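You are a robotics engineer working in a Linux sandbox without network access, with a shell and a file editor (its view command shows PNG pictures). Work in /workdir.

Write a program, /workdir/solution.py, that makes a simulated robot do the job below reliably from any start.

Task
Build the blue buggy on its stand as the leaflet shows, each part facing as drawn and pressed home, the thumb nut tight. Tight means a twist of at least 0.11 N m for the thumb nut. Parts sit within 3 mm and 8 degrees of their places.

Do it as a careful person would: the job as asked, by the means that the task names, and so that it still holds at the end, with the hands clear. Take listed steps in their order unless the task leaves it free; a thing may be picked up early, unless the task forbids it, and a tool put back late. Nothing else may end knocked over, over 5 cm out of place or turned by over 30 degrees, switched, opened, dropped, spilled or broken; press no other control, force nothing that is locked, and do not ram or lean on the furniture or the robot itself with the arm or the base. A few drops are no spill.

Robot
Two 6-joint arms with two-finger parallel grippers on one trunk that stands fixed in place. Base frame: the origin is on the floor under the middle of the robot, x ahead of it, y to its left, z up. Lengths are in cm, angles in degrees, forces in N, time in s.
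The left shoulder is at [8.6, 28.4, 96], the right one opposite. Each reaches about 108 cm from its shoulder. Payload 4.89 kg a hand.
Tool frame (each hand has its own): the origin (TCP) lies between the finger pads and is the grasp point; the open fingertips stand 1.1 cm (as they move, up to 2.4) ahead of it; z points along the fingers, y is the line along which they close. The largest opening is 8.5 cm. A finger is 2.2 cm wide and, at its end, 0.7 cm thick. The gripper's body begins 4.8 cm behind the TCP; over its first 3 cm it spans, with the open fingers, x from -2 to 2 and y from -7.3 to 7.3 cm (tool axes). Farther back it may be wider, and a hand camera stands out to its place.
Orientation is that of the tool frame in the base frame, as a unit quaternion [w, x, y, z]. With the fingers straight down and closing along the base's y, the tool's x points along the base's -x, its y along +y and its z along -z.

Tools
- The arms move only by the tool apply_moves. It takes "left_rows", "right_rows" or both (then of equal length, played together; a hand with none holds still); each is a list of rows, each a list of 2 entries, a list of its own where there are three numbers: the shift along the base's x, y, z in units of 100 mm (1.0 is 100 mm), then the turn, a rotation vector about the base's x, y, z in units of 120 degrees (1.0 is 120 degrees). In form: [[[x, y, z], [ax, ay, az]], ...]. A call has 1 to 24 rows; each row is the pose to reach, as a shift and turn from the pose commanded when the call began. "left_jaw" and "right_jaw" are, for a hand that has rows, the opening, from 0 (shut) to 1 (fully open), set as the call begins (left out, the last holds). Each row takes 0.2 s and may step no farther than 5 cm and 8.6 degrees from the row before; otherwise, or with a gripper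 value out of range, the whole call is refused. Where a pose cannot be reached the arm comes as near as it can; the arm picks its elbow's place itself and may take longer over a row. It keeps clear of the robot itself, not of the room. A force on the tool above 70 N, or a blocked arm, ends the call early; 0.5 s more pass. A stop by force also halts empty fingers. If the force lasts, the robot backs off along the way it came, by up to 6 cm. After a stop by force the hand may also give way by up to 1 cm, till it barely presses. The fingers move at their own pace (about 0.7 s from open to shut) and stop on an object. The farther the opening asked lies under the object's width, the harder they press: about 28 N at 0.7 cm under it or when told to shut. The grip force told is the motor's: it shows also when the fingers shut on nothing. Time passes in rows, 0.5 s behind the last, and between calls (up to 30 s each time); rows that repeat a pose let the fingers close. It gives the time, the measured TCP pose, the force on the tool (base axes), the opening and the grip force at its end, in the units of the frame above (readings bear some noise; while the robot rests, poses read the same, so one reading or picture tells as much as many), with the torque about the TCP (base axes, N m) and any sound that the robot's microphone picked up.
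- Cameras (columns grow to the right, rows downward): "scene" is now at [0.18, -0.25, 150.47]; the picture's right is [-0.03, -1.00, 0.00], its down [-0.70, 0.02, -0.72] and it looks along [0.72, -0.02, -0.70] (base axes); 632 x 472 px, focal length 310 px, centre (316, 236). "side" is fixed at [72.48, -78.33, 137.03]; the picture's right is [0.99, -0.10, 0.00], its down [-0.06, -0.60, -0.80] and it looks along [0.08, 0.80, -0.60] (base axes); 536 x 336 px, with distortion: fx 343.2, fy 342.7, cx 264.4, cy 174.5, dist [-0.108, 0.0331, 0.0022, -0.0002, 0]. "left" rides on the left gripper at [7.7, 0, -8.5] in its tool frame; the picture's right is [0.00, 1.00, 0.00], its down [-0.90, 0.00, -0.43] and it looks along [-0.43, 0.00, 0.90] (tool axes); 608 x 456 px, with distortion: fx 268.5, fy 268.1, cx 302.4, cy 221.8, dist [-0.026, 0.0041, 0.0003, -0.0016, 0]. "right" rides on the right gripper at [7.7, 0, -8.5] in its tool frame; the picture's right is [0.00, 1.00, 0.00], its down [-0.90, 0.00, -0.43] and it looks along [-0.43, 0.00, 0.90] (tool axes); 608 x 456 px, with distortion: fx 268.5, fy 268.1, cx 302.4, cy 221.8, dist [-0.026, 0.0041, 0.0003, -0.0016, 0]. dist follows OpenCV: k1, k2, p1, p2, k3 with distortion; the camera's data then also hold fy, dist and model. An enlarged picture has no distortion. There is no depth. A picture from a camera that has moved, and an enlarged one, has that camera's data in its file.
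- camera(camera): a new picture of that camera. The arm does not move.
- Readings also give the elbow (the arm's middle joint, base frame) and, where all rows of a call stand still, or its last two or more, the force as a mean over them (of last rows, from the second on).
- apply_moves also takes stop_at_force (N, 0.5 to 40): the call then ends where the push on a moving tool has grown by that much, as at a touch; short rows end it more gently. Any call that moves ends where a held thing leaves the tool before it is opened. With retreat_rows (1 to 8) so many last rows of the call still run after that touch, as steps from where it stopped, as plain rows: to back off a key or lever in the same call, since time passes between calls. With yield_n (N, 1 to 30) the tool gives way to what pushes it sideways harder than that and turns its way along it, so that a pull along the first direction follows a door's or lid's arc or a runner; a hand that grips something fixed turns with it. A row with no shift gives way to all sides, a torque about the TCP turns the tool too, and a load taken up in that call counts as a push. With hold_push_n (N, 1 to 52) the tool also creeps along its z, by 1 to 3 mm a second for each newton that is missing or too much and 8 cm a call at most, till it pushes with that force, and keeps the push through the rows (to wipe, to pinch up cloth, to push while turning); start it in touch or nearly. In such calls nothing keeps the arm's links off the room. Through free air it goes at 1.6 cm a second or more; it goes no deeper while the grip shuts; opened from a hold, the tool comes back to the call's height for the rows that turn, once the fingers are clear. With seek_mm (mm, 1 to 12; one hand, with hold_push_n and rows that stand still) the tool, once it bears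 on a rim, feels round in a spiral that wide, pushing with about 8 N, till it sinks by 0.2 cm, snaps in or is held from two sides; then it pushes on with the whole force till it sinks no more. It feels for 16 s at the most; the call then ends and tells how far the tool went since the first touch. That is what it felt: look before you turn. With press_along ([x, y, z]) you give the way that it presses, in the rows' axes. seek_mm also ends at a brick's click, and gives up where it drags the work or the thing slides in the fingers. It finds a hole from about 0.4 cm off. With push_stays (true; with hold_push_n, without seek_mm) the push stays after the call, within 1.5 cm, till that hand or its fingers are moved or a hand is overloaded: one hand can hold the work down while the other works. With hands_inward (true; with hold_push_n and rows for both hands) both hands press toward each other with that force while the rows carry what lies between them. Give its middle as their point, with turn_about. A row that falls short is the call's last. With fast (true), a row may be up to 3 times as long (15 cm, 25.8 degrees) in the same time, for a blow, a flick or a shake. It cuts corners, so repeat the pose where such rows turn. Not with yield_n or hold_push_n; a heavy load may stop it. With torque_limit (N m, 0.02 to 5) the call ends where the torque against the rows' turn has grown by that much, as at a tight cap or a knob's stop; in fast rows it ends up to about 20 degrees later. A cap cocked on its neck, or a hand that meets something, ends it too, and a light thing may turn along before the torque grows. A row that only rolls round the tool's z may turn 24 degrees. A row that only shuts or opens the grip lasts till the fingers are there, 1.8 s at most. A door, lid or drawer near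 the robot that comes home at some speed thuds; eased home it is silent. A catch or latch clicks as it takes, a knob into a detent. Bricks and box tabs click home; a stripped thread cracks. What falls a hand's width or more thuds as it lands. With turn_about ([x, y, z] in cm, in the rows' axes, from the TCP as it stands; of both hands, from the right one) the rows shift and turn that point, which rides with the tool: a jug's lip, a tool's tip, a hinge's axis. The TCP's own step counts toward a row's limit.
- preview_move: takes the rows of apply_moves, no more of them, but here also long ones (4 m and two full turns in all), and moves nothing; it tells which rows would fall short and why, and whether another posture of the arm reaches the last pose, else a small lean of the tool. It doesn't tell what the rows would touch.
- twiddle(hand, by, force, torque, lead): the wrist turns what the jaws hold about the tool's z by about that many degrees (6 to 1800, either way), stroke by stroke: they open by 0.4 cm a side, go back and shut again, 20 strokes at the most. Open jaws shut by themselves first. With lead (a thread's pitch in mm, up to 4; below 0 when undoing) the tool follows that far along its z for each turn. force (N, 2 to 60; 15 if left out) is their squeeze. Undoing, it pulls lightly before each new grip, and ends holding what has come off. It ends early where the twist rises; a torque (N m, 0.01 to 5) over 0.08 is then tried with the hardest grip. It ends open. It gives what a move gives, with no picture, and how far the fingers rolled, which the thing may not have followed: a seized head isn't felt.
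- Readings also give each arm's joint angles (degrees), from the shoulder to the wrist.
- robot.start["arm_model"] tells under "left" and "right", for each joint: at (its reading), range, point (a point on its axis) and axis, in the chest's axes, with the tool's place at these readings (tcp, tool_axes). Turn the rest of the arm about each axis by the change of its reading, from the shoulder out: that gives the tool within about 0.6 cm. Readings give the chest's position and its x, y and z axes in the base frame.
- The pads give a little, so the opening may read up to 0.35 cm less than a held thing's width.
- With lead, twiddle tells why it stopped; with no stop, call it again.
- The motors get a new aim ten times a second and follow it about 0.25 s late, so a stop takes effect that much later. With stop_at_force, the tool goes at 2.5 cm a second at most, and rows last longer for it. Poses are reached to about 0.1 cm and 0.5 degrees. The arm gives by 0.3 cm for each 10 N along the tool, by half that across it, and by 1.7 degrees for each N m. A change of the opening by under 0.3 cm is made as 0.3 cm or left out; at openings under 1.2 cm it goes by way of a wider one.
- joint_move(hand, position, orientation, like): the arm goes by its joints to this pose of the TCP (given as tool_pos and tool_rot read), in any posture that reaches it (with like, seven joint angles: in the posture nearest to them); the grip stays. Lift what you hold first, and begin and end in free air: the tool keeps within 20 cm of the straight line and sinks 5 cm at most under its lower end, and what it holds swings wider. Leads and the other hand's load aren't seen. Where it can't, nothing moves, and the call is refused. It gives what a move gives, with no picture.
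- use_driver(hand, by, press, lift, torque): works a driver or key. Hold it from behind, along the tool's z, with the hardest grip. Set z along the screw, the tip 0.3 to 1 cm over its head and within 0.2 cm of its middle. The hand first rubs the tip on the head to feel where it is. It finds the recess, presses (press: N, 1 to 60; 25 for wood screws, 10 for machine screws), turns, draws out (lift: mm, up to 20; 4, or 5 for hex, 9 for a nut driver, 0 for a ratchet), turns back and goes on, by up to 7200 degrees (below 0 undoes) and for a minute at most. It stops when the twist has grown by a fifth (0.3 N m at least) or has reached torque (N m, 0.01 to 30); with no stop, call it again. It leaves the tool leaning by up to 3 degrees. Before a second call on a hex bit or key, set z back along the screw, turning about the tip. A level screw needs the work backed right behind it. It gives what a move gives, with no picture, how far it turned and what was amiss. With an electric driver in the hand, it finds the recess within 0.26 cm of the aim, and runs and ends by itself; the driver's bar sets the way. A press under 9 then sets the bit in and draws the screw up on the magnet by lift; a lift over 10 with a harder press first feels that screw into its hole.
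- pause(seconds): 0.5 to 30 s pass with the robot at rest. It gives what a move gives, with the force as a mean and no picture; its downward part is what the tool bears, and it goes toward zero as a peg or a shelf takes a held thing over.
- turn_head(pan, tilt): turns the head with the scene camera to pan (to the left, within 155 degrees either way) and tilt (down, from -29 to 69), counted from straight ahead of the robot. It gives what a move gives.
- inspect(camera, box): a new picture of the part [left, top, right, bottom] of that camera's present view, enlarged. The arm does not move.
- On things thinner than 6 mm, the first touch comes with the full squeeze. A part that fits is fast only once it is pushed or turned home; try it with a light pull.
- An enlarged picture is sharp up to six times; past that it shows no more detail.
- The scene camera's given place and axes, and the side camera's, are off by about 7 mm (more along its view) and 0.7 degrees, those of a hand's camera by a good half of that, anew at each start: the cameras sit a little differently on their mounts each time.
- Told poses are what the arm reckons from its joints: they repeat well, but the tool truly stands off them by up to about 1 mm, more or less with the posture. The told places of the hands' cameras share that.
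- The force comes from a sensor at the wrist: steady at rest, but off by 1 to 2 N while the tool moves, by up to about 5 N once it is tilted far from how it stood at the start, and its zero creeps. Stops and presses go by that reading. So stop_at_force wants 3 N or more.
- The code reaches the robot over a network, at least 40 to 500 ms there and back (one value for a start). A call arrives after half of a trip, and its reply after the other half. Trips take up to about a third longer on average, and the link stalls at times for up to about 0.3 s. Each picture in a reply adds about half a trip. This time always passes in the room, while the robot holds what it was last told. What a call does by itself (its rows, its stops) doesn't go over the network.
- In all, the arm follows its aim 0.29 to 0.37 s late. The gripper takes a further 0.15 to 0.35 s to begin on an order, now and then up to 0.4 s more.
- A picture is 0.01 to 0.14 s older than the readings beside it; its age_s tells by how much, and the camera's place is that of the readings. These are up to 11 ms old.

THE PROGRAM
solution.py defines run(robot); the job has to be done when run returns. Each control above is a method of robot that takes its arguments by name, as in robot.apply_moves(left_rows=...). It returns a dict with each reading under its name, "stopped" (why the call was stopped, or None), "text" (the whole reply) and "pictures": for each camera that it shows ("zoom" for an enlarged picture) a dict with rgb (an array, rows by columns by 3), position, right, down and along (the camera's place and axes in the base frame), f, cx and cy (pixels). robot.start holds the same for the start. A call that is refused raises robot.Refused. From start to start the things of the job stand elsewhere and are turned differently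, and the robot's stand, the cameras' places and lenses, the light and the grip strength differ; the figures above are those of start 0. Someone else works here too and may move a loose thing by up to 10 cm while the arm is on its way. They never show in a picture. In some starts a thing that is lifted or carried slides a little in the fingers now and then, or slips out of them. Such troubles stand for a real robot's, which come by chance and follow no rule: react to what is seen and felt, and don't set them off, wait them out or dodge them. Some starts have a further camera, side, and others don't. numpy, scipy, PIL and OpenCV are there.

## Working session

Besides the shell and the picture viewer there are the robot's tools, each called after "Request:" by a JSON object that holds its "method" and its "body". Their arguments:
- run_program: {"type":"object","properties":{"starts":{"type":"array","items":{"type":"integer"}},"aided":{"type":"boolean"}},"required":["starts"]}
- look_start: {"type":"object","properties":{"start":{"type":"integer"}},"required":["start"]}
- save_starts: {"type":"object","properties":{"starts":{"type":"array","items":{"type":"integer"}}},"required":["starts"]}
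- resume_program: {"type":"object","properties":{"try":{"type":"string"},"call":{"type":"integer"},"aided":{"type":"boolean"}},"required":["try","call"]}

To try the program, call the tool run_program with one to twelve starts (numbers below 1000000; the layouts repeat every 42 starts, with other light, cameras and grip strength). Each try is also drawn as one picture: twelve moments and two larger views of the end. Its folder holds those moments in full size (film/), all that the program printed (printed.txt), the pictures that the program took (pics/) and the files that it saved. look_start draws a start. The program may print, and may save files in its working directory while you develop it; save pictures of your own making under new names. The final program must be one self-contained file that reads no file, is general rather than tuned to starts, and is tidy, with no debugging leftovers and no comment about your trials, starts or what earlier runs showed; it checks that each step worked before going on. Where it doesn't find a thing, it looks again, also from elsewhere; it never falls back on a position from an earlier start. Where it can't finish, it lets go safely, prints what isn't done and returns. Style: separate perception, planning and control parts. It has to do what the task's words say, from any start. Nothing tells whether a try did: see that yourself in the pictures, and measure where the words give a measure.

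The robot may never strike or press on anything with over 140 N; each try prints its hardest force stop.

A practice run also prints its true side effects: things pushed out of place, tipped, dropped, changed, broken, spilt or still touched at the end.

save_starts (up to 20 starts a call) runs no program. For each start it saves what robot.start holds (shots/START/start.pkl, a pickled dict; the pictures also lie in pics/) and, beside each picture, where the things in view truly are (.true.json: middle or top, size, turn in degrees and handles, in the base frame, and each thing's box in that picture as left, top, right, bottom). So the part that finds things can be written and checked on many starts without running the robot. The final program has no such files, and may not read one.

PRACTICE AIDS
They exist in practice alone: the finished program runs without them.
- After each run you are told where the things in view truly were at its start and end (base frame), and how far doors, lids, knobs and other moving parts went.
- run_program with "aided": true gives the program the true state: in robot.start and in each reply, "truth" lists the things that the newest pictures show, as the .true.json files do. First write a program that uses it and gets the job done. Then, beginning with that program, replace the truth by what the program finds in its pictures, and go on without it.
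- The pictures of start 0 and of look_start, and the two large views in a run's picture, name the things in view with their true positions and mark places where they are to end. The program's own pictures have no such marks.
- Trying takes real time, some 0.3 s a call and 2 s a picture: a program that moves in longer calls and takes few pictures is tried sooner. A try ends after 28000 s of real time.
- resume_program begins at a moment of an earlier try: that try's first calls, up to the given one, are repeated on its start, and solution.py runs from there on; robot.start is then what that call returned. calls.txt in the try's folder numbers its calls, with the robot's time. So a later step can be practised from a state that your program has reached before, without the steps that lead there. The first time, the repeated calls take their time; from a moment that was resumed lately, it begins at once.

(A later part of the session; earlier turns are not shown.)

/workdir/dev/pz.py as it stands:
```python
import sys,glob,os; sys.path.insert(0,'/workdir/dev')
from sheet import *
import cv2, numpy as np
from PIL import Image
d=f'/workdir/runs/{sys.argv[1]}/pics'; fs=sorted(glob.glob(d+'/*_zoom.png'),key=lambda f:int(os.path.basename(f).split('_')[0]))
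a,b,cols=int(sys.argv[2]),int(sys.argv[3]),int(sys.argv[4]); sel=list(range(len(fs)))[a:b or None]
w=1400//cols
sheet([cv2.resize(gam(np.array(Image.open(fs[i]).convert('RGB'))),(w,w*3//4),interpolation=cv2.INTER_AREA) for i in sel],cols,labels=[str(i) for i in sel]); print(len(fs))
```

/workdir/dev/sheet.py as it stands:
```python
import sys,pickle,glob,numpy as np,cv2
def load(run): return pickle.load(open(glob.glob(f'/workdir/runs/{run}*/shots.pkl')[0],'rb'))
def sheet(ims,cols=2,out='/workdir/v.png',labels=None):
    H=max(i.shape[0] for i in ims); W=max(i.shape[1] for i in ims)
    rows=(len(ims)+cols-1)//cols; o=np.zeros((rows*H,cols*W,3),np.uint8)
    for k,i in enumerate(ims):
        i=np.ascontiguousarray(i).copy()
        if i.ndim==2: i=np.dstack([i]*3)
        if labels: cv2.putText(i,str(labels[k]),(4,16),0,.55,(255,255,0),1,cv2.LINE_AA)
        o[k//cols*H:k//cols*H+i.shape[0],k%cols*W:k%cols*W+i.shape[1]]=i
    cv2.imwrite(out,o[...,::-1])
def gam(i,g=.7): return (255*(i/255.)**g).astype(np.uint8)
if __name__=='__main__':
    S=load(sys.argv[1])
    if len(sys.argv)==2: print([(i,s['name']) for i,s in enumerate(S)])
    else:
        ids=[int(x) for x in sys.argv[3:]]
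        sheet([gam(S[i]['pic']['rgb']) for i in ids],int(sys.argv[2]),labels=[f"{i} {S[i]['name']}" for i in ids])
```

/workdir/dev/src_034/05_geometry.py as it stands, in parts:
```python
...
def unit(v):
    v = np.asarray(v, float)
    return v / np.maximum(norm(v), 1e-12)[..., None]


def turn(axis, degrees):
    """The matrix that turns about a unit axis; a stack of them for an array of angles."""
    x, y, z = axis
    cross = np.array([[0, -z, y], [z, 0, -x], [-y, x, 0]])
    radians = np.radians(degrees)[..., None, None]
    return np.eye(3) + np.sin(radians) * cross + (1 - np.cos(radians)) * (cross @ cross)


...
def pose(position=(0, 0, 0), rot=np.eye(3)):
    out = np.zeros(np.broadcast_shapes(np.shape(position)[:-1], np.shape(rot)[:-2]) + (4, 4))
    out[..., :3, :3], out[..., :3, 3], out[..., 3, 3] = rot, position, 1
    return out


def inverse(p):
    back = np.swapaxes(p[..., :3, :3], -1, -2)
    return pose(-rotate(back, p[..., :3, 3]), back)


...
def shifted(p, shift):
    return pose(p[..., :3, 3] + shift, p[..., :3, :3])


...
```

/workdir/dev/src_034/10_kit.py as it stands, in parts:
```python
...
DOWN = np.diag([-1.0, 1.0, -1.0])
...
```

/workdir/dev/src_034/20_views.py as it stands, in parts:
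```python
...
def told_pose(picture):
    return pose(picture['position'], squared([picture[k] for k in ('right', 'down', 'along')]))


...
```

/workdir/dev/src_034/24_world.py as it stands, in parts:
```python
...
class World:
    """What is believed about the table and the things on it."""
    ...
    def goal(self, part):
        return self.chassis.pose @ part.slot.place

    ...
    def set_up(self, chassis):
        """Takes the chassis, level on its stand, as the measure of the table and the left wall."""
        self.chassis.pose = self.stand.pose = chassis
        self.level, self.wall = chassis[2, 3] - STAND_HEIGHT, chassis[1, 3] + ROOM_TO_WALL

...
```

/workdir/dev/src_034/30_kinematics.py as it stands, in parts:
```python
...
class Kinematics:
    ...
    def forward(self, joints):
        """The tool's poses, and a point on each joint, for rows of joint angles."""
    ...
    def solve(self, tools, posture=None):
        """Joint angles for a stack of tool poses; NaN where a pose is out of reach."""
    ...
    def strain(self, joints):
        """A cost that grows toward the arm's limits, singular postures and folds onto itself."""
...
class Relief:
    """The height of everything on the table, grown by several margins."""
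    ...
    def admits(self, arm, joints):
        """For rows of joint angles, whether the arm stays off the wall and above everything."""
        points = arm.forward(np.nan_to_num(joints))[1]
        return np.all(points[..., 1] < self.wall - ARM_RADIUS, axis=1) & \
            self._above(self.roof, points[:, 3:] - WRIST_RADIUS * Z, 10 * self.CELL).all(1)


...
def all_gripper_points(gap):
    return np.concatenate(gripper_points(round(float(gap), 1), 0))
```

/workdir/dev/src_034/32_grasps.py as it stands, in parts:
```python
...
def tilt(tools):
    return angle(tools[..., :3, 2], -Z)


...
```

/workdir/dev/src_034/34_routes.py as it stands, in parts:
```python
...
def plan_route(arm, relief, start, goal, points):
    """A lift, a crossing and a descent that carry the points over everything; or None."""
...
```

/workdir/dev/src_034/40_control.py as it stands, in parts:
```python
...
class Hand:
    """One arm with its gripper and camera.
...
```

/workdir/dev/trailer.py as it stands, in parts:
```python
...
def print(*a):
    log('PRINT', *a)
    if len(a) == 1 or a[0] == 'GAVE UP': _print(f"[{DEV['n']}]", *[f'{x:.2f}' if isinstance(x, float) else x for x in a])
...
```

View /workdir/runs/034_start24223/film.png

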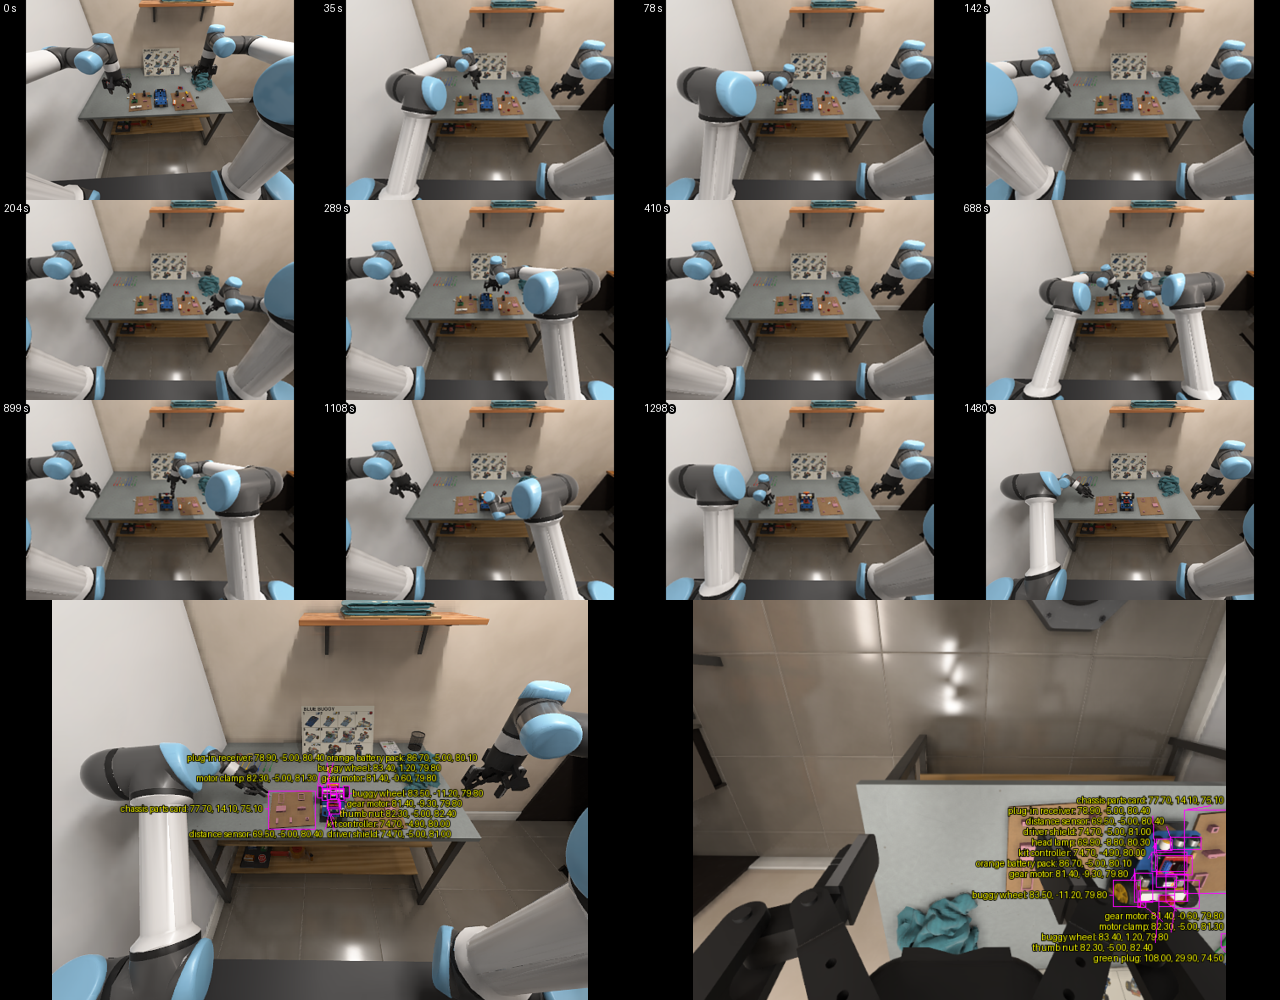

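```bash
cd /workdir; cat src/30_kinematics.py src/32_grasps.py
```

```text
# ======================================================================================
# Planning
# ======================================================================================

def cone(axis, a, b, value, sign):
    """The angle about the axis that brings the dot product of a and b to the value."""
    fixed = (a @ axis) * (b @ axis)
    along, across = dot(a, b) - fixed, dot(np.cross(axis, a), b)
    ratio = (value - fixed) / np.hypot(along, across)
    opening = np.arccos(np.where(abs(ratio) <= 1, ratio, np.nan))
    return np.degrees(np.arctan2(across, along) + sign * opening)


class Kinematics:
    """One six-joint arm with three parallel axes, kept in the posture that it starts in."""

    def __init__(self, model, chest):
        joints = np.flatnonzero(norm(np.array(model['axis'])) > 0.5)
        self.start, self.limits = (np.array(model[k])[joints] for k in ('at', 'range'))
        self.points = apply(chest, np.array(model['point'])[joints])
        self.axes = unit(np.array(model['axis'])[joints]) @ chest[:3, :3].T
        self.tool = chest @ pose(model['tcp'], squared(model['tool_axes']))
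        to_wrist = (self.points[4] - self.points[5]) @ self.axes[5]
        self.wrist = self.points[5] + self.axes[5] * to_wrist
        self.posture = min(itertools.product(BOTH, repeat=3), key=lambda signs: np.nan_to_num(
            norm(self.solve(self.tool[None], signs)[0] - self.start), nan=np.inf))

    def forward(self, joints):
        """The tool's poses, and a point on each joint, for rows of joint angles."""
        chain, points = np.eye(4)[None].repeat(len(joints), 0), []
        for point, axis, change in zip(self.points, self.axes, (joints - self.start).T):
            points.append(apply(chain, point[None])[:, 0])
            rot = turn(axis, change)
            chain = chain @ pose(point - rot @ point, rot)
        return chain @ self.tool, np.stack(points, 1)

    def solve(self, tools, posture=None):
        """Joint angles for a stack of tool poses; NaN where a pose is out of reach."""
        shoulder, flip, elbow = posture or self.posture
        points, axes, hinge = self.points, self.axes, self.axes[1]
        change = tools @ inverse(self.tool)
        wrist = apply(change, self.wrist[None])[:, 0] - points[0]
        pan = cone(axes[0], hinge, wrist, hinge @ (self.wrist - points[0]), shoulder)
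        back = turn(axes[0], -pan)
        rest = back @ change[:, :3, :3]
        bend = cone(axes[4], axes[5], hinge, rest @ axes[5] @ hinge, flip)
        roll = swing(axes[5], hinge @ rest, hinge @ turn(axes[4], bend))
        pitch = rest @ turn(axes[5], -roll) @ turn(axes[4], -bend)
        flat = np.eye(3) - np.outer(hinge, hinge)
        forearm_end = rotate(back, wrist) + points[0] - pitch @ (self.wrist - points[3])
        span = (forearm_end - points[1]) @ flat
        upper, fore = (points[2] - points[1]) @ flat, (points[3] - points[2]) @ flat
        stretch = (dot(span, span) - upper @ upper - fore @ fore) / 2
        fold = cone(axes[2], fore, upper, stretch, elbow)
        lift = swing(hinge, upper + turn(axes[2], fold) @ fore, span)
        nod = (swing(hinge, axes[4], pitch @ axes[4]) - lift - fold * (axes[2] @ hinge)) \
            * (axes[3] @ hinge)
        middle = self.limits.mean(1)
        joints = (self.start + np.c_[pan, lift, fold, nod, bend, roll] - middle + 180) % 360
        joints += middle - 180
        joints[~np.all((joints >= self.limits[:, 0]) & (joints <= self.limits[:, 1]), 1)] = np.nan
        return joints

    def strain(self, joints):
        """A cost that grows toward the arm's limits, singular postures and folds onto itself."""
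        spare = np.minimum(joints - self.limits[:, 0], self.limits[:, 1] - joints).min(1)
        fold, bend, roll = joints[:, [2, 4, 5]].T
        camera_to_forearm = 149 + (roll + 100) ** 2 / 80 - bend
        spare = np.min([spare - 4, fold - 12, 72 - abs(abs(bend) - 90), camera_to_forearm], axis=0)
        ease = np.exp(-np.fmax(spare, 0) / 8)
        return np.where(spare > 0, 2 * ease + 8 * ease ** 4, np.inf)


class Relief:
    """The height of everything on the table, grown by several margins."""

    CELL, MARGINS = 0.1, (0.08, 0.2, 0.35, 0.6, 1.2)

    def __init__(self, world, *but):
        self.corner = np.array([world.edge - 12, world.chassis.pose[1, 3] - 64])
        self.wall = world.wall
        heights = np.full((680, 1280), world.level, np.float32)
        heights[:int(11 / self.CELL)] = 0
        for shape, where in world.things(*but):
            for solid, planes in zip(shape.solids, shape.solid_planes):
                self._raise(heights, apply(where, solid.corners), planes @ inverse(where), solid)
        self.grown = [self._grow(heights, margin / self.CELL) + margin for margin in self.MARGINS]
        self.roof = self._grow(self.grown[-1][::10, ::10].copy(), 5)

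    @staticmethod
    def _grow(heights, cells):
        size = 2 * round(cells) + 1
        return cv2.dilate(heights, cv2.getStructuringElement(cv2.MORPH_ELLIPSE, (size, size)))

    def _raise(self, heights, corners, planes, solid):
        """Draws one convex solid."""
        ends = corners.min(0) - solid.rounding, corners.max(0) + solid.rounding + 0.1
        low, high = (np.clip((end[:2] - self.corner) / self.CELL, 0, heights.shape).astype(int)
                     for end in ends)
        window = heights[low[0]:high[0], low[1]:high[1]]
        centres = self.corner + (grid(*map(np.arange, low, high)) + 0.5) * self.CELL
        slopes = np.where(abs(planes[:, 2]) < 1e-4, 1e-4, planes[:, 2])
        levels = -(centres @ planes[:, :2].T + planes[:, 3] - 0.02) / slopes
        top, bottom = levels[:, slopes > 0].min(1), levels[:, slopes < 0].max(1)
        np.maximum(window, np.where(top >= bottom, top, 0).reshape(window.shape), out=window)

    def _above(self, heights, points, cell):
        cells = ((points[..., :2] - self.corner) / cell).astype(np.int32)
        cells = np.clip(cells, 0, np.array(heights.shape, np.int32) - 1)
        return points[..., 2] > heights[cells[..., 0], cells[..., 1]]

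    def sunk(self, points, level=0):
        """For each set of points, the share of them that lies within a margin of things."""
        return 1 - self._above(self.grown[level], points, self.CELL).mean(-1)

    def room(self, poses, points, least=0):
        """For each pose, how many of the margins the points that it carries keep."""
        kept = np.zeros(len(poses), int)
        for start in range(0, len(poses), 300):
            clear = np.arange(start, min(start + 300, len(poses)))
            placed = apply(poses[clear].astype(np.float32), points.astype(np.float32))
            for level in range(least, len(self.grown)):
                above = self._above(self.grown[level], placed, self.CELL).all(1)
                clear, placed = clear[above], placed[above]
                kept[clear] = level + 1
        return kept

    def admits(self, arm, joints):
        """For rows of joint angles, whether the arm stays off the wall and above everything."""
        points = arm.forward(np.nan_to_num(joints))[1]
        return np.all(points[..., 1] < self.wall - ARM_RADIUS, axis=1) & \
            self._above(self.roof, points[:, 3:] - WRIST_RADIUS * Z, 10 * self.CELL).all(1)


def hull_points(solids, spacing):
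    """Points along the solids' edges and over their faces."""
    points = []
    for solid in solids:
        for triangle in solid.corners[ConvexHull(solid.corners).simplices]:
            count = int(norm(triangle - np.roll(triangle, 1, 0)).max() / spacing * 2) + 1
            shares = grid(*[np.arange(count + 1) / count] * 2)
            shares = shares[shares.sum(1) < 1.001]
            points.append(np.c_[shares, 1 - shares.sum(1)] @ triangle)
    points = np.concatenate([solid.corners for solid in solids] + points)
    first = np.unique(np.rint(points / spacing), axis=0, return_index=True)[1]
    return np.concatenate([solid.corners for solid in solids] + [points[first]])


@lru_cache(256)
def gripper_points(gap, sweep):
    """Points on the fingers, and on the rest of the hand, as it opens from a gap by a sweep."""
    return hull_points(finger_solids(gap, sweep), 0.4), hull_points(hand_solids(gap + sweep), 1.3)


def all_gripper_points(gap):
    return np.concatenate(gripper_points(round(float(gap), 1), 0))


SWEEP = 0.3
CLEARANCE = 3.5
MOST_TILT, TILT_RESERVE = 71, 3
REGRASP_COST, TURN_OVER_COST, TIPPING_COST = 10, 6, 5
NUDGE = 2.5
ROOM_COSTS = np.array([np.inf, 6, 2.5, 0.7, 0, 0])


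@dataclass
class Holds:
    """Ways to hold a part: the tool's poses in the part's frame, their widths and their costs."""
    poses: np.ndarray
    widths: np.ndarray
    costs: np.ndarray

    def __getitem__(self, index):
        return Holds(self.poses[index], self.widths[index], self.costs[index])


def under_pad(points, offsets):
    """How far each (x, z) point lies within the pad, for each (x, z) place of the pad's tip."""
    across, along = np.moveaxis(points[None] - offsets[:, None], -1, 0)
    return np.minimum(PAD_HALF_WIDTH - abs(across), -along)


def pinch_holds(shape, pinch):
    """The holds by one pair of faces, from all round, that bite well and touch nothing else."""
    spans, normal = np.array(pinch.spans, float), np.eye(3)[pinch.axis]
    centre, width = spans.mean(1), np.ptp(spans[pinch.axis])
    face = np.unique(grid(*[np.linspace(*span, 9) for span in spans]) * (1 - normal), axis=0)
    face -= centre * (1 - normal)
    body = np.r_[shape.skin_points[:600], shape.outline] @ pinch.block - centre
    proud = body[abs(body @ normal) > width / 2 + 0.04]
    offsets = grid(np.arange(-3, 4) * 0.3, np.arange(-0.5, 1.3, 0.2))
    for heading in np.arange(0, 360, pinch.step):
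        along = turn(normal, heading) @ np.roll(normal, 1)
        plane = np.array([np.cross(normal, along), along])
        cover = under_pad(face @ plane.T, offsets)
        touch = np.clip(cover, 0, 0.2) + 1e-9
        bite, off_centre = cover.max(1), norm(touch @ face / touch.sum(1)[:, None])
        costs = pinch.cost + 6 * np.fmax(0.75 - bite, 0) + 1.5 * off_centre + \
            0.5 * abs(offsets[:, 0])
        tools = offsets - [0, fingertip(width)]
        fine = (bite > 0.25) & (tools[:, 1] - (body @ along).min() < 4.4) & \
            ~np.any(under_pad(proud @ plane.T, offsets) > -0.12, axis=1)
        for s in BOTH:
            poses = pose(centre + tools[fine] @ plane, np.c_[s * plane[0], s * normal, along])
            yield pose(rot=pinch.block) @ poses, np.full(fine.sum(), width), costs[fine]


@lru_cache(None)
def holds_of(kind):
    found = [holds for pinch in kind.pinches for holds in pinch_holds(kind.shape, pinch)]
    return Holds(*map(np.concatenate, zip(*found)))


def tilt(tools):
    return angle(tools[..., :3, 2], -Z)


def way_out(tools):
    """The most upright direction in which the pads slide off what they hold."""
    closing = tools[..., :3, 1]
    return unit(Z - closing * closing[..., 2:])


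def leaning(tools, reserve=0):
    """The cost of a tool's tilt, and of closing the fingers along a slope."""
    tilts, slopes = tilt(tools), abs(90 - angle(tools[..., :3, 1], Z))
    return np.where(tilts < MOST_TILT - reserve, (tilts / 45) ** 4 + (slopes / 30) ** 2, np.inf)


def crowding(room, tools, widths):
    """The cost of too little room round the open fingers and the hand."""
    costs = np.zeros(len(tools))
    for width in np.unique(widths):
        these = np.flatnonzero(widths == width)
        fingers, hand = gripper_points(width, SWEEP)
        kept = room(tools[these], fingers)
        free = these[kept > 0]
        kept[kept > 0] = np.minimum(kept[kept > 0], np.fmax(room(tools[free], hand) - 1, 0))
        costs[these] = ROOM_COSTS[kept]
    return costs


def rest_pose(shape, up):
    """The shape's pose on the floor z = 0, with its middle over the origin."""
    rot = shortest_turn(up, Z)
    return pose(np.r_[-(rot @ shape.middle)[:2], -(shape.outline @ rot[2]).min()], rot)


def yard(shape):
    """Points just over the floor on which a shape and the fingers round it stand."""
    reach = np.array([0, 0.3, 0.6, 1]) * (shape.radius + 1.5)
    return (reach[:, None, None] * (turn(Z, np.arange(0, 360, 20)) @ X)).reshape(-1, 3) + 0.4 * Z


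def least_over_twins(kind, where, holds, cost_of):
    """For each hold, its least cost over the twins of a part's pose, and that twin.

    A part without an axle is rather kept facing as it is.
    """
    twins = kind.twins(where)
    costs = np.array([cost_of(twin @ holds.poses, holds.widths) for twin in twins])
    costs[1:] += TURN_OVER_COST * (kind.axle is None)
    return costs.min(0), twins[costs.argmin(0)]


def on_bare_table(tools, widths):
    """The cost of tool poses over a floor z = 0 with nothing else about."""
    def room(poses, points):
        lowest = (poses[:, 2, :3].astype('f') @ points.T.astype('f')).min(1, initial=np.inf)
        return np.searchsorted(Relief.MARGINS, lowest + poses[:, 2, 3])

    costs = leaning(tools, TILT_RESERVE)
    able = np.isfinite(costs)
    costs[able] += crowding(room, tools[able], widths[able])
    return costs


def rest_costs(kind, holds):
    """For each of a part's rests and leans and each hold, the cost of standing the hand there."""
    return np.array([least_over_twins(kind, rest_pose(kind.shape, up), holds, on_bare_table)[0]
                     for up in kind.ups])


@lru_cache(None)
def usual_rest_costs(kind):
    return rest_costs(kind, holds_of(kind))


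@dataclass
class Pick:
    """How to take a part: with which hand, by which hold, and from which twin of its pose."""
    cost: float
    side: str
    hold: Holds
    twin: np.ndarray
    opening: float = 0.0


@dataclass
class Push:
    """A stroke of the shut fingers, and the poses that a part may get from one or more such."""
    cost: float
    side: str
    tool: np.ndarray
    stroke: np.ndarray
    outcomes: list


class GraspPlanner:
    """Chooses holds that bring a part to its slot, by way of rests on the table if need be."""

    def __init__(self, world, arms):
        self.world, self.arms = world, arms
        self.failures = []

    def stance(self, side, relief, tools, widths):
        """The cost of standing an arm with its fingers round a part at each tool pose."""
        arm, costs = self.arms[side], leaning(tools)
        able = np.flatnonzero(np.isfinite(costs))
        joints = arm.solve(tools[able])
        lifted = arm.solve(shifted(tools[able], CLEARANCE * Z))
        costs[able] += (arm.strain(joints) + arm.strain(lifted)) * 0.7
        able, joints = able[np.isfinite(costs[able])], joints[np.isfinite(costs[able])]
        costs[able[~relief.admits(arm, joints)]] = np.inf
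        costs[able] += crowding(relief.room, tools[able], widths[able])
        for share in (0.33, 0.67, 1):
            sloping = np.flatnonzero(np.isfinite(costs) & (abs(tools[:, 2, 1]) > 0.08))
            above = shifted(tools[sloping], share * CLEARANCE * way_out(tools[sloping]))
            costs[sloping] += crowding(relief.room, above, widths[sloping]) / 2
        for failed in self.failures:
            alike = (tools[:, :3, :3] * failed[:3, :3]).sum((1, 2)) > 2.93
            costs += 4 * (alike & (norm(tools[:, :3, 3] - failed[:3, 3]) < 2))
        return costs

    def fitting(self, side, relief, part, holds):
        """For each hold, the cost of putting the part in with it, and the twin of the goal.

        Beyond the stance, it counts that the tool pushes upright and the camera looks down aslant.
        """
        def cost_of(tools, widths):
            bad_sight = np.fmax(abs(angle(tools[:, :3, :3] @ TOWARD_CAMERA, Z) - 40) - 15, 0)
            return self.stance(side, relief, tools, widths) + 1.5 * (tilt(tools) / 30) ** 2 + \
                2 * (bad_sight / 20) ** 2

        costs, goals = least_over_twins(part.kind, self.world.goal(part), holds, cost_of)
        if part.slot.sideways and side != part.slot.side:
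            costs[:] = np.inf
        if part.slot.pitch:
            aside = norm(np.cross(holds.poses[:, :3, 3], holds.poses[:, :3, 2]))
            costs += np.where((tilt(holds.poses) < 5) & (aside < 0.25), tilt(holds.poses), np.inf)
        return costs + holds.costs, goals

    def onward(self, relief, part):
        """The cost to come after either hand takes a part by each hold, and from each rest."""
        holds, resting = holds_of(part.kind), usual_rest_costs(part.kind)
        missed = sum(2 * (holds.widths == width) for width in part.missed_widths)
        holds = Holds(holds.poses, holds.widths, holds.costs + missed)
        tried = sum(1 + (part.kind.ups @ up > 0.95) for up in part.laid)
        fitting = np.array([self.fitting(side, relief, part, holds)[0] for side in self.arms])
        held = fitting
        for _ in range(3):
            lying = (resting + holds.costs + held.min(0)).min(1)
            lying[len(part.kind.rests):] = lying[0] + TIPPING_COST
            lying += REGRASP_COST * (1 + tried / 3)
            held = np.minimum(fitting, (resting + lying[:, None]).min(0))
        return dict(zip(self.arms, held + holds.costs)), lying

    def _cheapest_pick(self, relief, part, where, ahead):
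        """The best way to take a part at this pose, given the costs that lie ahead; or None."""
        holds, picks = holds_of(part.kind), []
        for side, rest_of_way in ahead.items():
            useful = np.flatnonzero(np.isfinite(rest_of_way))
            if len(useful):
                costs, twins = least_over_twins(part.kind, where, holds[useful],
                                                partial(self.stance, side, relief))
                costs += rest_of_way[useful] + 0.1 * max(-SIDES[side] * where[1, 3], 0)
                best = costs.argmin()
                picks.append(Pick(costs[best], side, holds[useful[best]], twins[best]))
        return min((p for p in picks if np.isfinite(p.cost)), key=lambda p: p.cost, default=None)

    def pick(self, part):
        """The best way to take a part from where it lies, or None."""
        relief = Relief(self.world, part)
        pick = self._cheapest_pick(relief, part, part.pose, self.onward(relief, part)[0])
        if pick is None:
            return None
        tool, width = pick.twin @ pick.hold.poses, pick.hold.widths
        way_down = shifted(tool, np.linspace(0, CLEARANCE, 4)[:, None] * way_out(tool))
        sweeps = [sweep for sweep in (0.5, 0.75) if width + 2 * sweep <= FULL_OPENING and
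                  relief.room(way_down, np.concatenate(gripper_points(width, sweep))).min() >= 2]
        pick.opening = width + 2 * max(sweeps, default=SWEEP)
        return pick

    def hemmed_in(self, part, by):
        """Whether a loose part would be much harder to take once another one is in its slot."""
        goal, lying = self.world.goal(by), by.pose
        if part.pose is None or norm((part.middle - goal[:3, 3])[:2]) > by.shape.radius + 6:
            return False
        open_relief, by.pose = Relief(self.world, part), goal
        shut_relief, by.pose = Relief(self.world, part), lying
        ahead = self.onward(shut_relief, part)[0]
        now, later = (self._cheapest_pick(relief, part, part.pose, ahead)
                      for relief in (open_relief, shut_relief))
        return later is None or now is not None and later.cost > now.cost + 4

    def way_clear(self, part, tool, width):
        """The least level shift after which a gripped part rises clear of all that is near."""
        if part.middle[2] > self.world.chassis.pose[2, 3]:
            return np.zeros(3)
        relief, body = Relief(self.world, part), apply(part.pose, part.shape.skin_points[:300])
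        ways = turn(Z, np.arange(0, 360, 20)) @ X
        for distance in np.arange(0, 3.1, 0.5):
            free = relief.room(pose(distance * ways + 1.8 * Z), body) >= 2
            for share in (0.5, 1):
                low = shifted(tool, share * distance * ways + 0.3 * Z)
                free &= relief.room(low, all_gripper_points(width)) >= 1
            if free.any():
                return distance * ways[free][np.argmax(ways[free] @ ways[free].sum(0))]
        return np.zeros(3)

    def regrip(self, part):
        """A hand, a tool pose and an opening that stand the fingers round a part in its slot."""
        relief, holds = Relief(self.world, part), holds_of(part.kind)
        side, costs, goals = min(((side, *self.fitting(side, relief, part, holds))
                                  for side in self.arms), key=lambda plan: plan[1].min())
        best = costs.argmin()
        tool = part.kind.nearest_twin(part.pose, goals[best]) @ holds.poses[best]
        return side, tool, holds.widths[best] + 1.2

    def place(self, side, part, grip, gap, due):
        """Where a held part should go: its pose there, and whether that's its slot; or None."""
        relief = Relief(self.world, part)
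        hold = Holds(inverse(grip)[None], np.array([round(gap, 1)]), np.zeros(1))
        (cost,), (goal,) = self.fitting(side, relief, part, hold)
        cost = cost if due and not part.unread else np.inf
        ahead, lying = self.onward(relief, part)
        by_rest = rest_costs(part.kind, hold)[:, 0] + lying
        for rest in np.argsort(by_rest):
            if by_rest[rest] < cost - 3:
                where = self._resting_place(side, relief, part, hold, rest, ahead)
                if where is not None:
                    return where, False
        return (goal, True) if np.isfinite(cost) else None

    def _resting_place(self, side, relief, part, hold, rest, ahead):
        """A free place and a heading at which the part can be laid down and taken up anew."""
        kind, holds, spots = part.kind, holds_of(part.kind), self.world.resting_places()
        lies, brink = rest if rest < len(kind.rests) else 0, self.world.edge + kind.shape.radius
        roomy = relief.room(pose(spots), yard(kind.shape)) >= 3
        spots = spots[roomy & (spots[:, 0] > brink + 1.5)]
        if not len(spots):
            return None
        spots = np.random.default_rng(len(self.failures)).permutation(spots)[:150]
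        stands = pose(spots[:, None], turn(Z, np.arange(0, 360, 15))).reshape(-1, 4, 4)

        def cost_at(places, up, hand, by):
            twin = least_over_twins(kind, rest_pose(kind.shape, up), by, on_bare_table)[1][0]
            return twin, self.stance(hand, relief, places @ twin @ by.poses[0],
                                     by.widths.repeat(len(places)))

        laid, costs = cost_at(stands, kind.ups[rest], side, hold)
        costs += 4 * np.exp((brink - stands[:, 0, 3]) / 3) + \
            0.03 * abs(stands[:, 1, 3] - self.world.chassis.pose[1, 3])
        short, retakes = np.argsort(costs)[:900], []
        for taker, rest_of_way in ahead.items():
            ranked = np.argsort(usual_rest_costs(kind)[lies] + rest_of_way)[:100]
            unlike = np.unique(holds.poses[ranked, :3, :3].round(2), True, axis=0)[1]
            retakes += [cost_at(stands[short], kind.ups[lies], taker, holds[[k]])[1] +
                        rest_of_way[k] for k in ranked[np.sort(unlike)[:6]]]
        costs = costs[short] + np.min(retakes, axis=0)
        return stands[short[costs.argmin()]] @ laid if np.isfinite(costs.min()) else None

    def nudge(self, part):
        """The best push that gets a part into a place or posture where it can be taken; or None."""
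        relief, with_part = Relief(self.world, part), Relief(self.world)
        ahead, best = self.onward(relief, part)[0], None
        pushes = [self._push(side, relief, with_part, part, turn(Z, heading), end)
                  for heading in range(0, 360, 20) for end in (-1, 0, 1) for side in self.arms]
        for push in sorted((p for p in pushes if np.isfinite(p.cost)), key=lambda p: p.cost)[:40]:
            if best and push.cost >= best.cost:
                break
            for where in push.outcomes:
                if self._cheapest_pick(relief, part, where, ahead):
                    break
                push.cost += 15 / len(push.outcomes)
            best = push if not best or push.cost < best.cost else best
        return best

    def _push(self, side, relief, with_part, part, frame, end):
        """The best push along a frame's x, at a part's middle, or at an end so as to turn it."""
        body, way = apply(part.pose, part.shape.skin_points[:300]), frame @ X
        foot = np.r_[body[:, :2].mean(0), body[:, 2].min()]
        body[:, 2] = np.fmax(body[:, 2], foot[2] + 0.5)
        local = (body - foot) @ frame
        lever = end * (end * local[:, 1]).max()
        rots = frame @ outlook(*grid(np.arange(0, 360, 90), (-35, -20, 0, 20, 35)).T)
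        offsets = grid([-2.1], np.arange(-3, 4) * (0.1 if end else 0.4), (0.3, 0.6, 0.9))
        tips = foot + (offsets + (local[:, 0].min(), lever, 0)) @ frame.T
        tools = pose(tips[:, None], rots).reshape(-1, 4, 4) @ pose(-fingertip(0) * Z)
        shut, stroke = np.zeros(len(tools)), way * (NUDGE + 1)
        costs = self.stance(side, with_part, tools, shut) + \
            (abs(offsets) @ (0, 3, 10)).repeat(len(rots))
        for share in (0.33, 0.67, 1):
            costs += self.stance(side, relief, shifted(tools, share * stroke), shut) / 3
        leverage, shares = lever / norm(local[:, :2]).max(), np.linspace(0, 1, 7)
        shift = NUDGE * way * (1 - 0.7 * abs(leverage))
        moves = pose(foot + shares[:, None] * shift, turn(Z, -50 * leverage * shares)) @ pose(-foot)
        sunk = relief.sunk(apply(moves, body), 2)
        drop = foot[2] - self.world.floor_under(foot + shift + way)
        brink = self.world.edge + part.shape.radius + 4
        before, after = np.fmax(brink - foot[0] - [0, stroke[0]], 0)
        costs += np.inf if after > before + 0.01 else 2 * (after - before)
        costs += 300 * (sunk.max() - sunk[0]) + 12 * np.clip(drop, 0, 1) + \
            20 * relief.sunk(foot + shift + yard(part.shape)) + \
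            10 * sum(way @ blocked > 0.8 for blocked in part.blocked_ways) + \
            0.5 * way[0] * max(foot[0] - self.world.chassis.pose[0, 3], 0) + \
            abs(end) * (15 - 12 * abs(leverage))
        outcomes = [shifted(moves[-1] @ part.pose, more * shift) for more in range(1 if end else 3)]
        return Push(costs.min(), side, tools[costs.argmin()], stroke, outcomes)

    def touch(self, part, point, way, sides):
        """A hand and a tool pose that set the shut fingertips on a part, or None.

        They meet it on the line that runs along the way through one of its points.
        """
        skin = apply(part.pose, part.shape.skin_points - point) - part.pose[:3, 3]
        reach = 0.9 if way[2] < -0.5 else 0.4
        first_met = (skin[norm(np.cross(skin, way)) < reach] @ way).min()
        target = apply(part.pose, point) + way * first_met
        if way[2] < -0.5:
            rots = np.concatenate([turn(Y, -lean) @ outlook(np.arange(0, 360, 15), 0)
                                   for lean in (0, 8)])
            tips = np.array([0, 0, fingertip(0)])
        else:
            rots = np.concatenate([turn(Y, -lean) @ outlook(swing(Z, X, way), np.arange(20, 41, 5))
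                                   for lean in (0, 10, 20)])
            tips = np.array([0.08 - PAD_HALF_WIDTH, 0, fingertip(0) - 0.1])
        tools, relief = pose(target - rots @ tips, rots), Relief(self.world, part)
        costs = np.array([self.stance(side, relief, tools, np.zeros(len(tools))) for side in sides])
        side, best = np.unravel_index(np.argmin(costs + tilt(tools) / 10), costs.shape)
        return (sides[side], tools[best]) if np.isfinite(costs[side, best]) else None
```

```bash
cd /workdir; ls runs/034_start24223 | head; ls runs/034_start24223/pics | sort -n | tail -3; f=$(ls runs/034_start24223/pics/*zoom.json | sort -t/ -k4 -n | tail -1); cat $f; echo; ls shots | tr '\n' ' '; echo; n=$(ls runs/034_start23111/pics/*zoom.png | wc -l); python3 dev/pz.py 034_start23111 $((n-48)) $((n-24)) 6
```

```text
calls.txt
film
film.png
pics
printed.txt
solution.py
659_zoom.png
664_zoom.json
664_zoom.png
{"position": [82.57, 28.88, 91.75], "right": [-0.9911, 0.1329, -0.0095], "down": [0.1259, 0.9112, -0.3923], "along": [-0.0435, -0.3899, -0.9199], "f": 1319.2, "cx": 327.6, "cy": 13.6, "age_s": 0.041}
0 1 10 11 12 13 14 15 16 17 18 19 2 20 21 22 23 24 25 26 27 3 4 5 6 7 8 9 
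174
```

View /workdir/v.png

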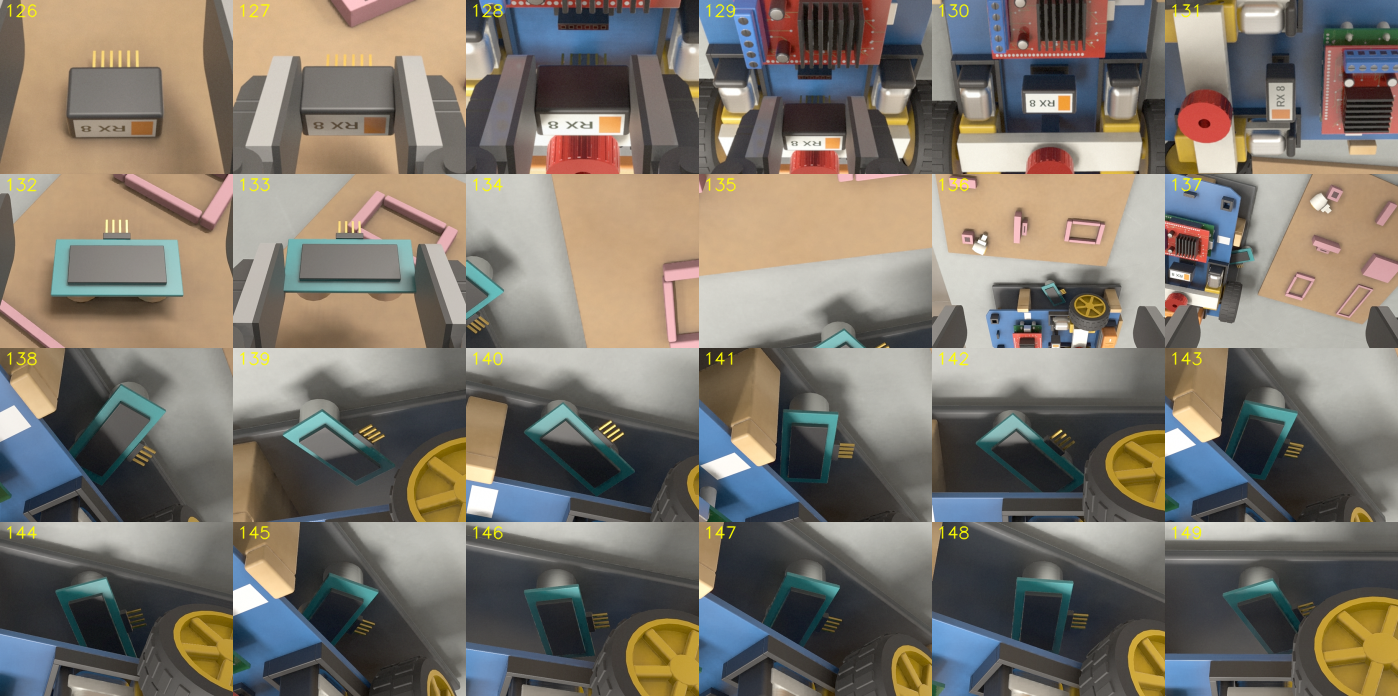

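Request:
{"method": "save_starts", "body": {"starts": [24223,23111]}}

```text
shots/24223: start.pkl, pics/000_scene.true.json, pics/000_right.true.json, pics/000_left.true.json, pics/000_side.true.json
shots/23111: start.pkl, pics/000_scene.true.json, pics/000_right.true.json, pics/000_left.true.json, pics/000_side.true.json
```

```bash
cd /workdir/dev; cat > r47.py <<'E'
from env import *
s=pickle.load(open('/workdir/shots/24223/start.pkl','rb'))
class L: readings=s
h=Hand(L,'left'); arm=h.arm
j=json.load(open('/workdir/runs/034_start24223/pics/664_zoom.json'))
tool=told_pose(j)@inverse(h.mount); print(tool, tilt(tool))
w=World(); w.set_up(pose((78.3,-5,78.72))); w.edge=62
w.cards['left'].pose=pose((77.7,14.1,74.02),turn(Z,5)); w.cards['right'].pose=pose((76.3,-26,74.02),turn(Z,4))
for p in w.parts[:-1]: p.pose=w.goal(p); p.fitted=True
rel=Relief(w); print('wall',w.wall)
for dz in (-3.5,0,1,2,4,8,16):
  for drift in (0,.5):
    inward = unit((arm.points[0] - tool[:3, 3]) * (1, 1, 0))
    T=shifted(tool,dz*(Z+drift*inward)); q=arm.solve(T[None]); print(dz,drift,q[0],rel.admits(arm,q),arm.forward(q)[1][0,:,1].max().round(1),arm.strain(q))
print(arm.forward(arm.solve(tool[None]))[1][0])
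park=pose((52,min(47,w.wall-25),106),DOWN)
pts=all_gripper_points(1.7)
print(plan_route(arm,rel,tool,park,pts) is None, plan_route(arm,rel,tool,tool,pts) is None)
E
python3 r47.py; tail -22 ../runs/034_start24223/calls.txt | head -13 | tr '\n' ';'; n=$(ls ../runs/034_start24223/pics/*zoom.png | wc -l); python3 pz.py 034_start24223 $((n-12)) $n 6; ls ../runs/034_start24223/pics | sort -n | tail -8
```

```text
[[-0.1  -0.99 -0.09 82.52]
 [-0.66  0.13 -0.74 27.63]
 [ 0.75 -0.01 -0.66 80.36]
 [ 0.    0.    0.    1.  ]] 48.531876334273
wall 67.0
-3.5 0 [-12.44  57.91  66.44 103.58  45.1   60.95] [False] 56.0 [0.07]
-3.5 0.5 [-11.94  60.1   61.94 101.74  44.92  61.6 ] [ True] 55.8 [0.07]
0 0 [-12.44  55.12  66.15 100.5   45.1   60.95] [False] 56.0 [0.07]
0 0.5 [-12.44  55.12  66.15 100.5   45.1   60.95] [False] 56.0 [0.07]
1 0 [-12.44  54.36  65.98  99.58  45.1   60.95] [False] 56.0 [0.07]
1 0.5 [-12.58  53.73  67.21 100.05  45.15  60.75] [False] 56.1 [0.07]
2 0 [-12.44  53.63  65.77  98.64  45.1   60.95] [False] 56.0 [0.07]
2 0.5 [-12.73  52.36  68.22  99.55  45.2   60.56] [False] 56.1 [0.07]
4 0 [-12.44  52.22  65.25  96.7   45.1   60.95] [False] 56.0 [0.07]
4 0.5 [-13.03  49.67  70.08  98.44  45.31  60.17] [False] 56.3 [0.07]
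8 0 [-12.44  49.65  63.73  92.62  45.1   60.95] [False] 56.0 [0.07]
8 0.5 [-13.65  44.47  73.18  95.76  45.54  59.35] [False] 56.5 [0.06]
16 0 [-12.44  45.67  58.72  83.62  45.1   60.95] [False] 56.0 [0.07]
16 0.5 [-15.    34.78  77.04  88.73  46.06  57.62] [False] 57.0 [0.06]
[[  6.01  42.01  95.98]
 [  8.98  28.53  95.98]
 [ 40.21  48.82 120.29]
 [ 72.93  56.02  99.93]
 [ 75.66  43.62  99.93]
 [ 83.86  38.19  89.77]]
True True
595 1440.3 s inspect;596 1444.0 s apply_moves;597 1445.5 s apply_moves;598 1445.8 s inspect;599 1450.9 s apply_moves;600 1454.3 s apply_moves;601 1456.1 s apply_moves;602 1456.3 s inspect;603 1457.9 s apply_moves;604 1460.1 s apply_moves;605 1461.6 s apply_moves;606 1463.7 s apply_moves;607 1464.0 s inspect;166
651_zoom.json
651_zoom.png
655_zoom.json
655_zoom.png
659_zoom.json
659_zoom.png
664_zoom.json
664_zoom.png
```

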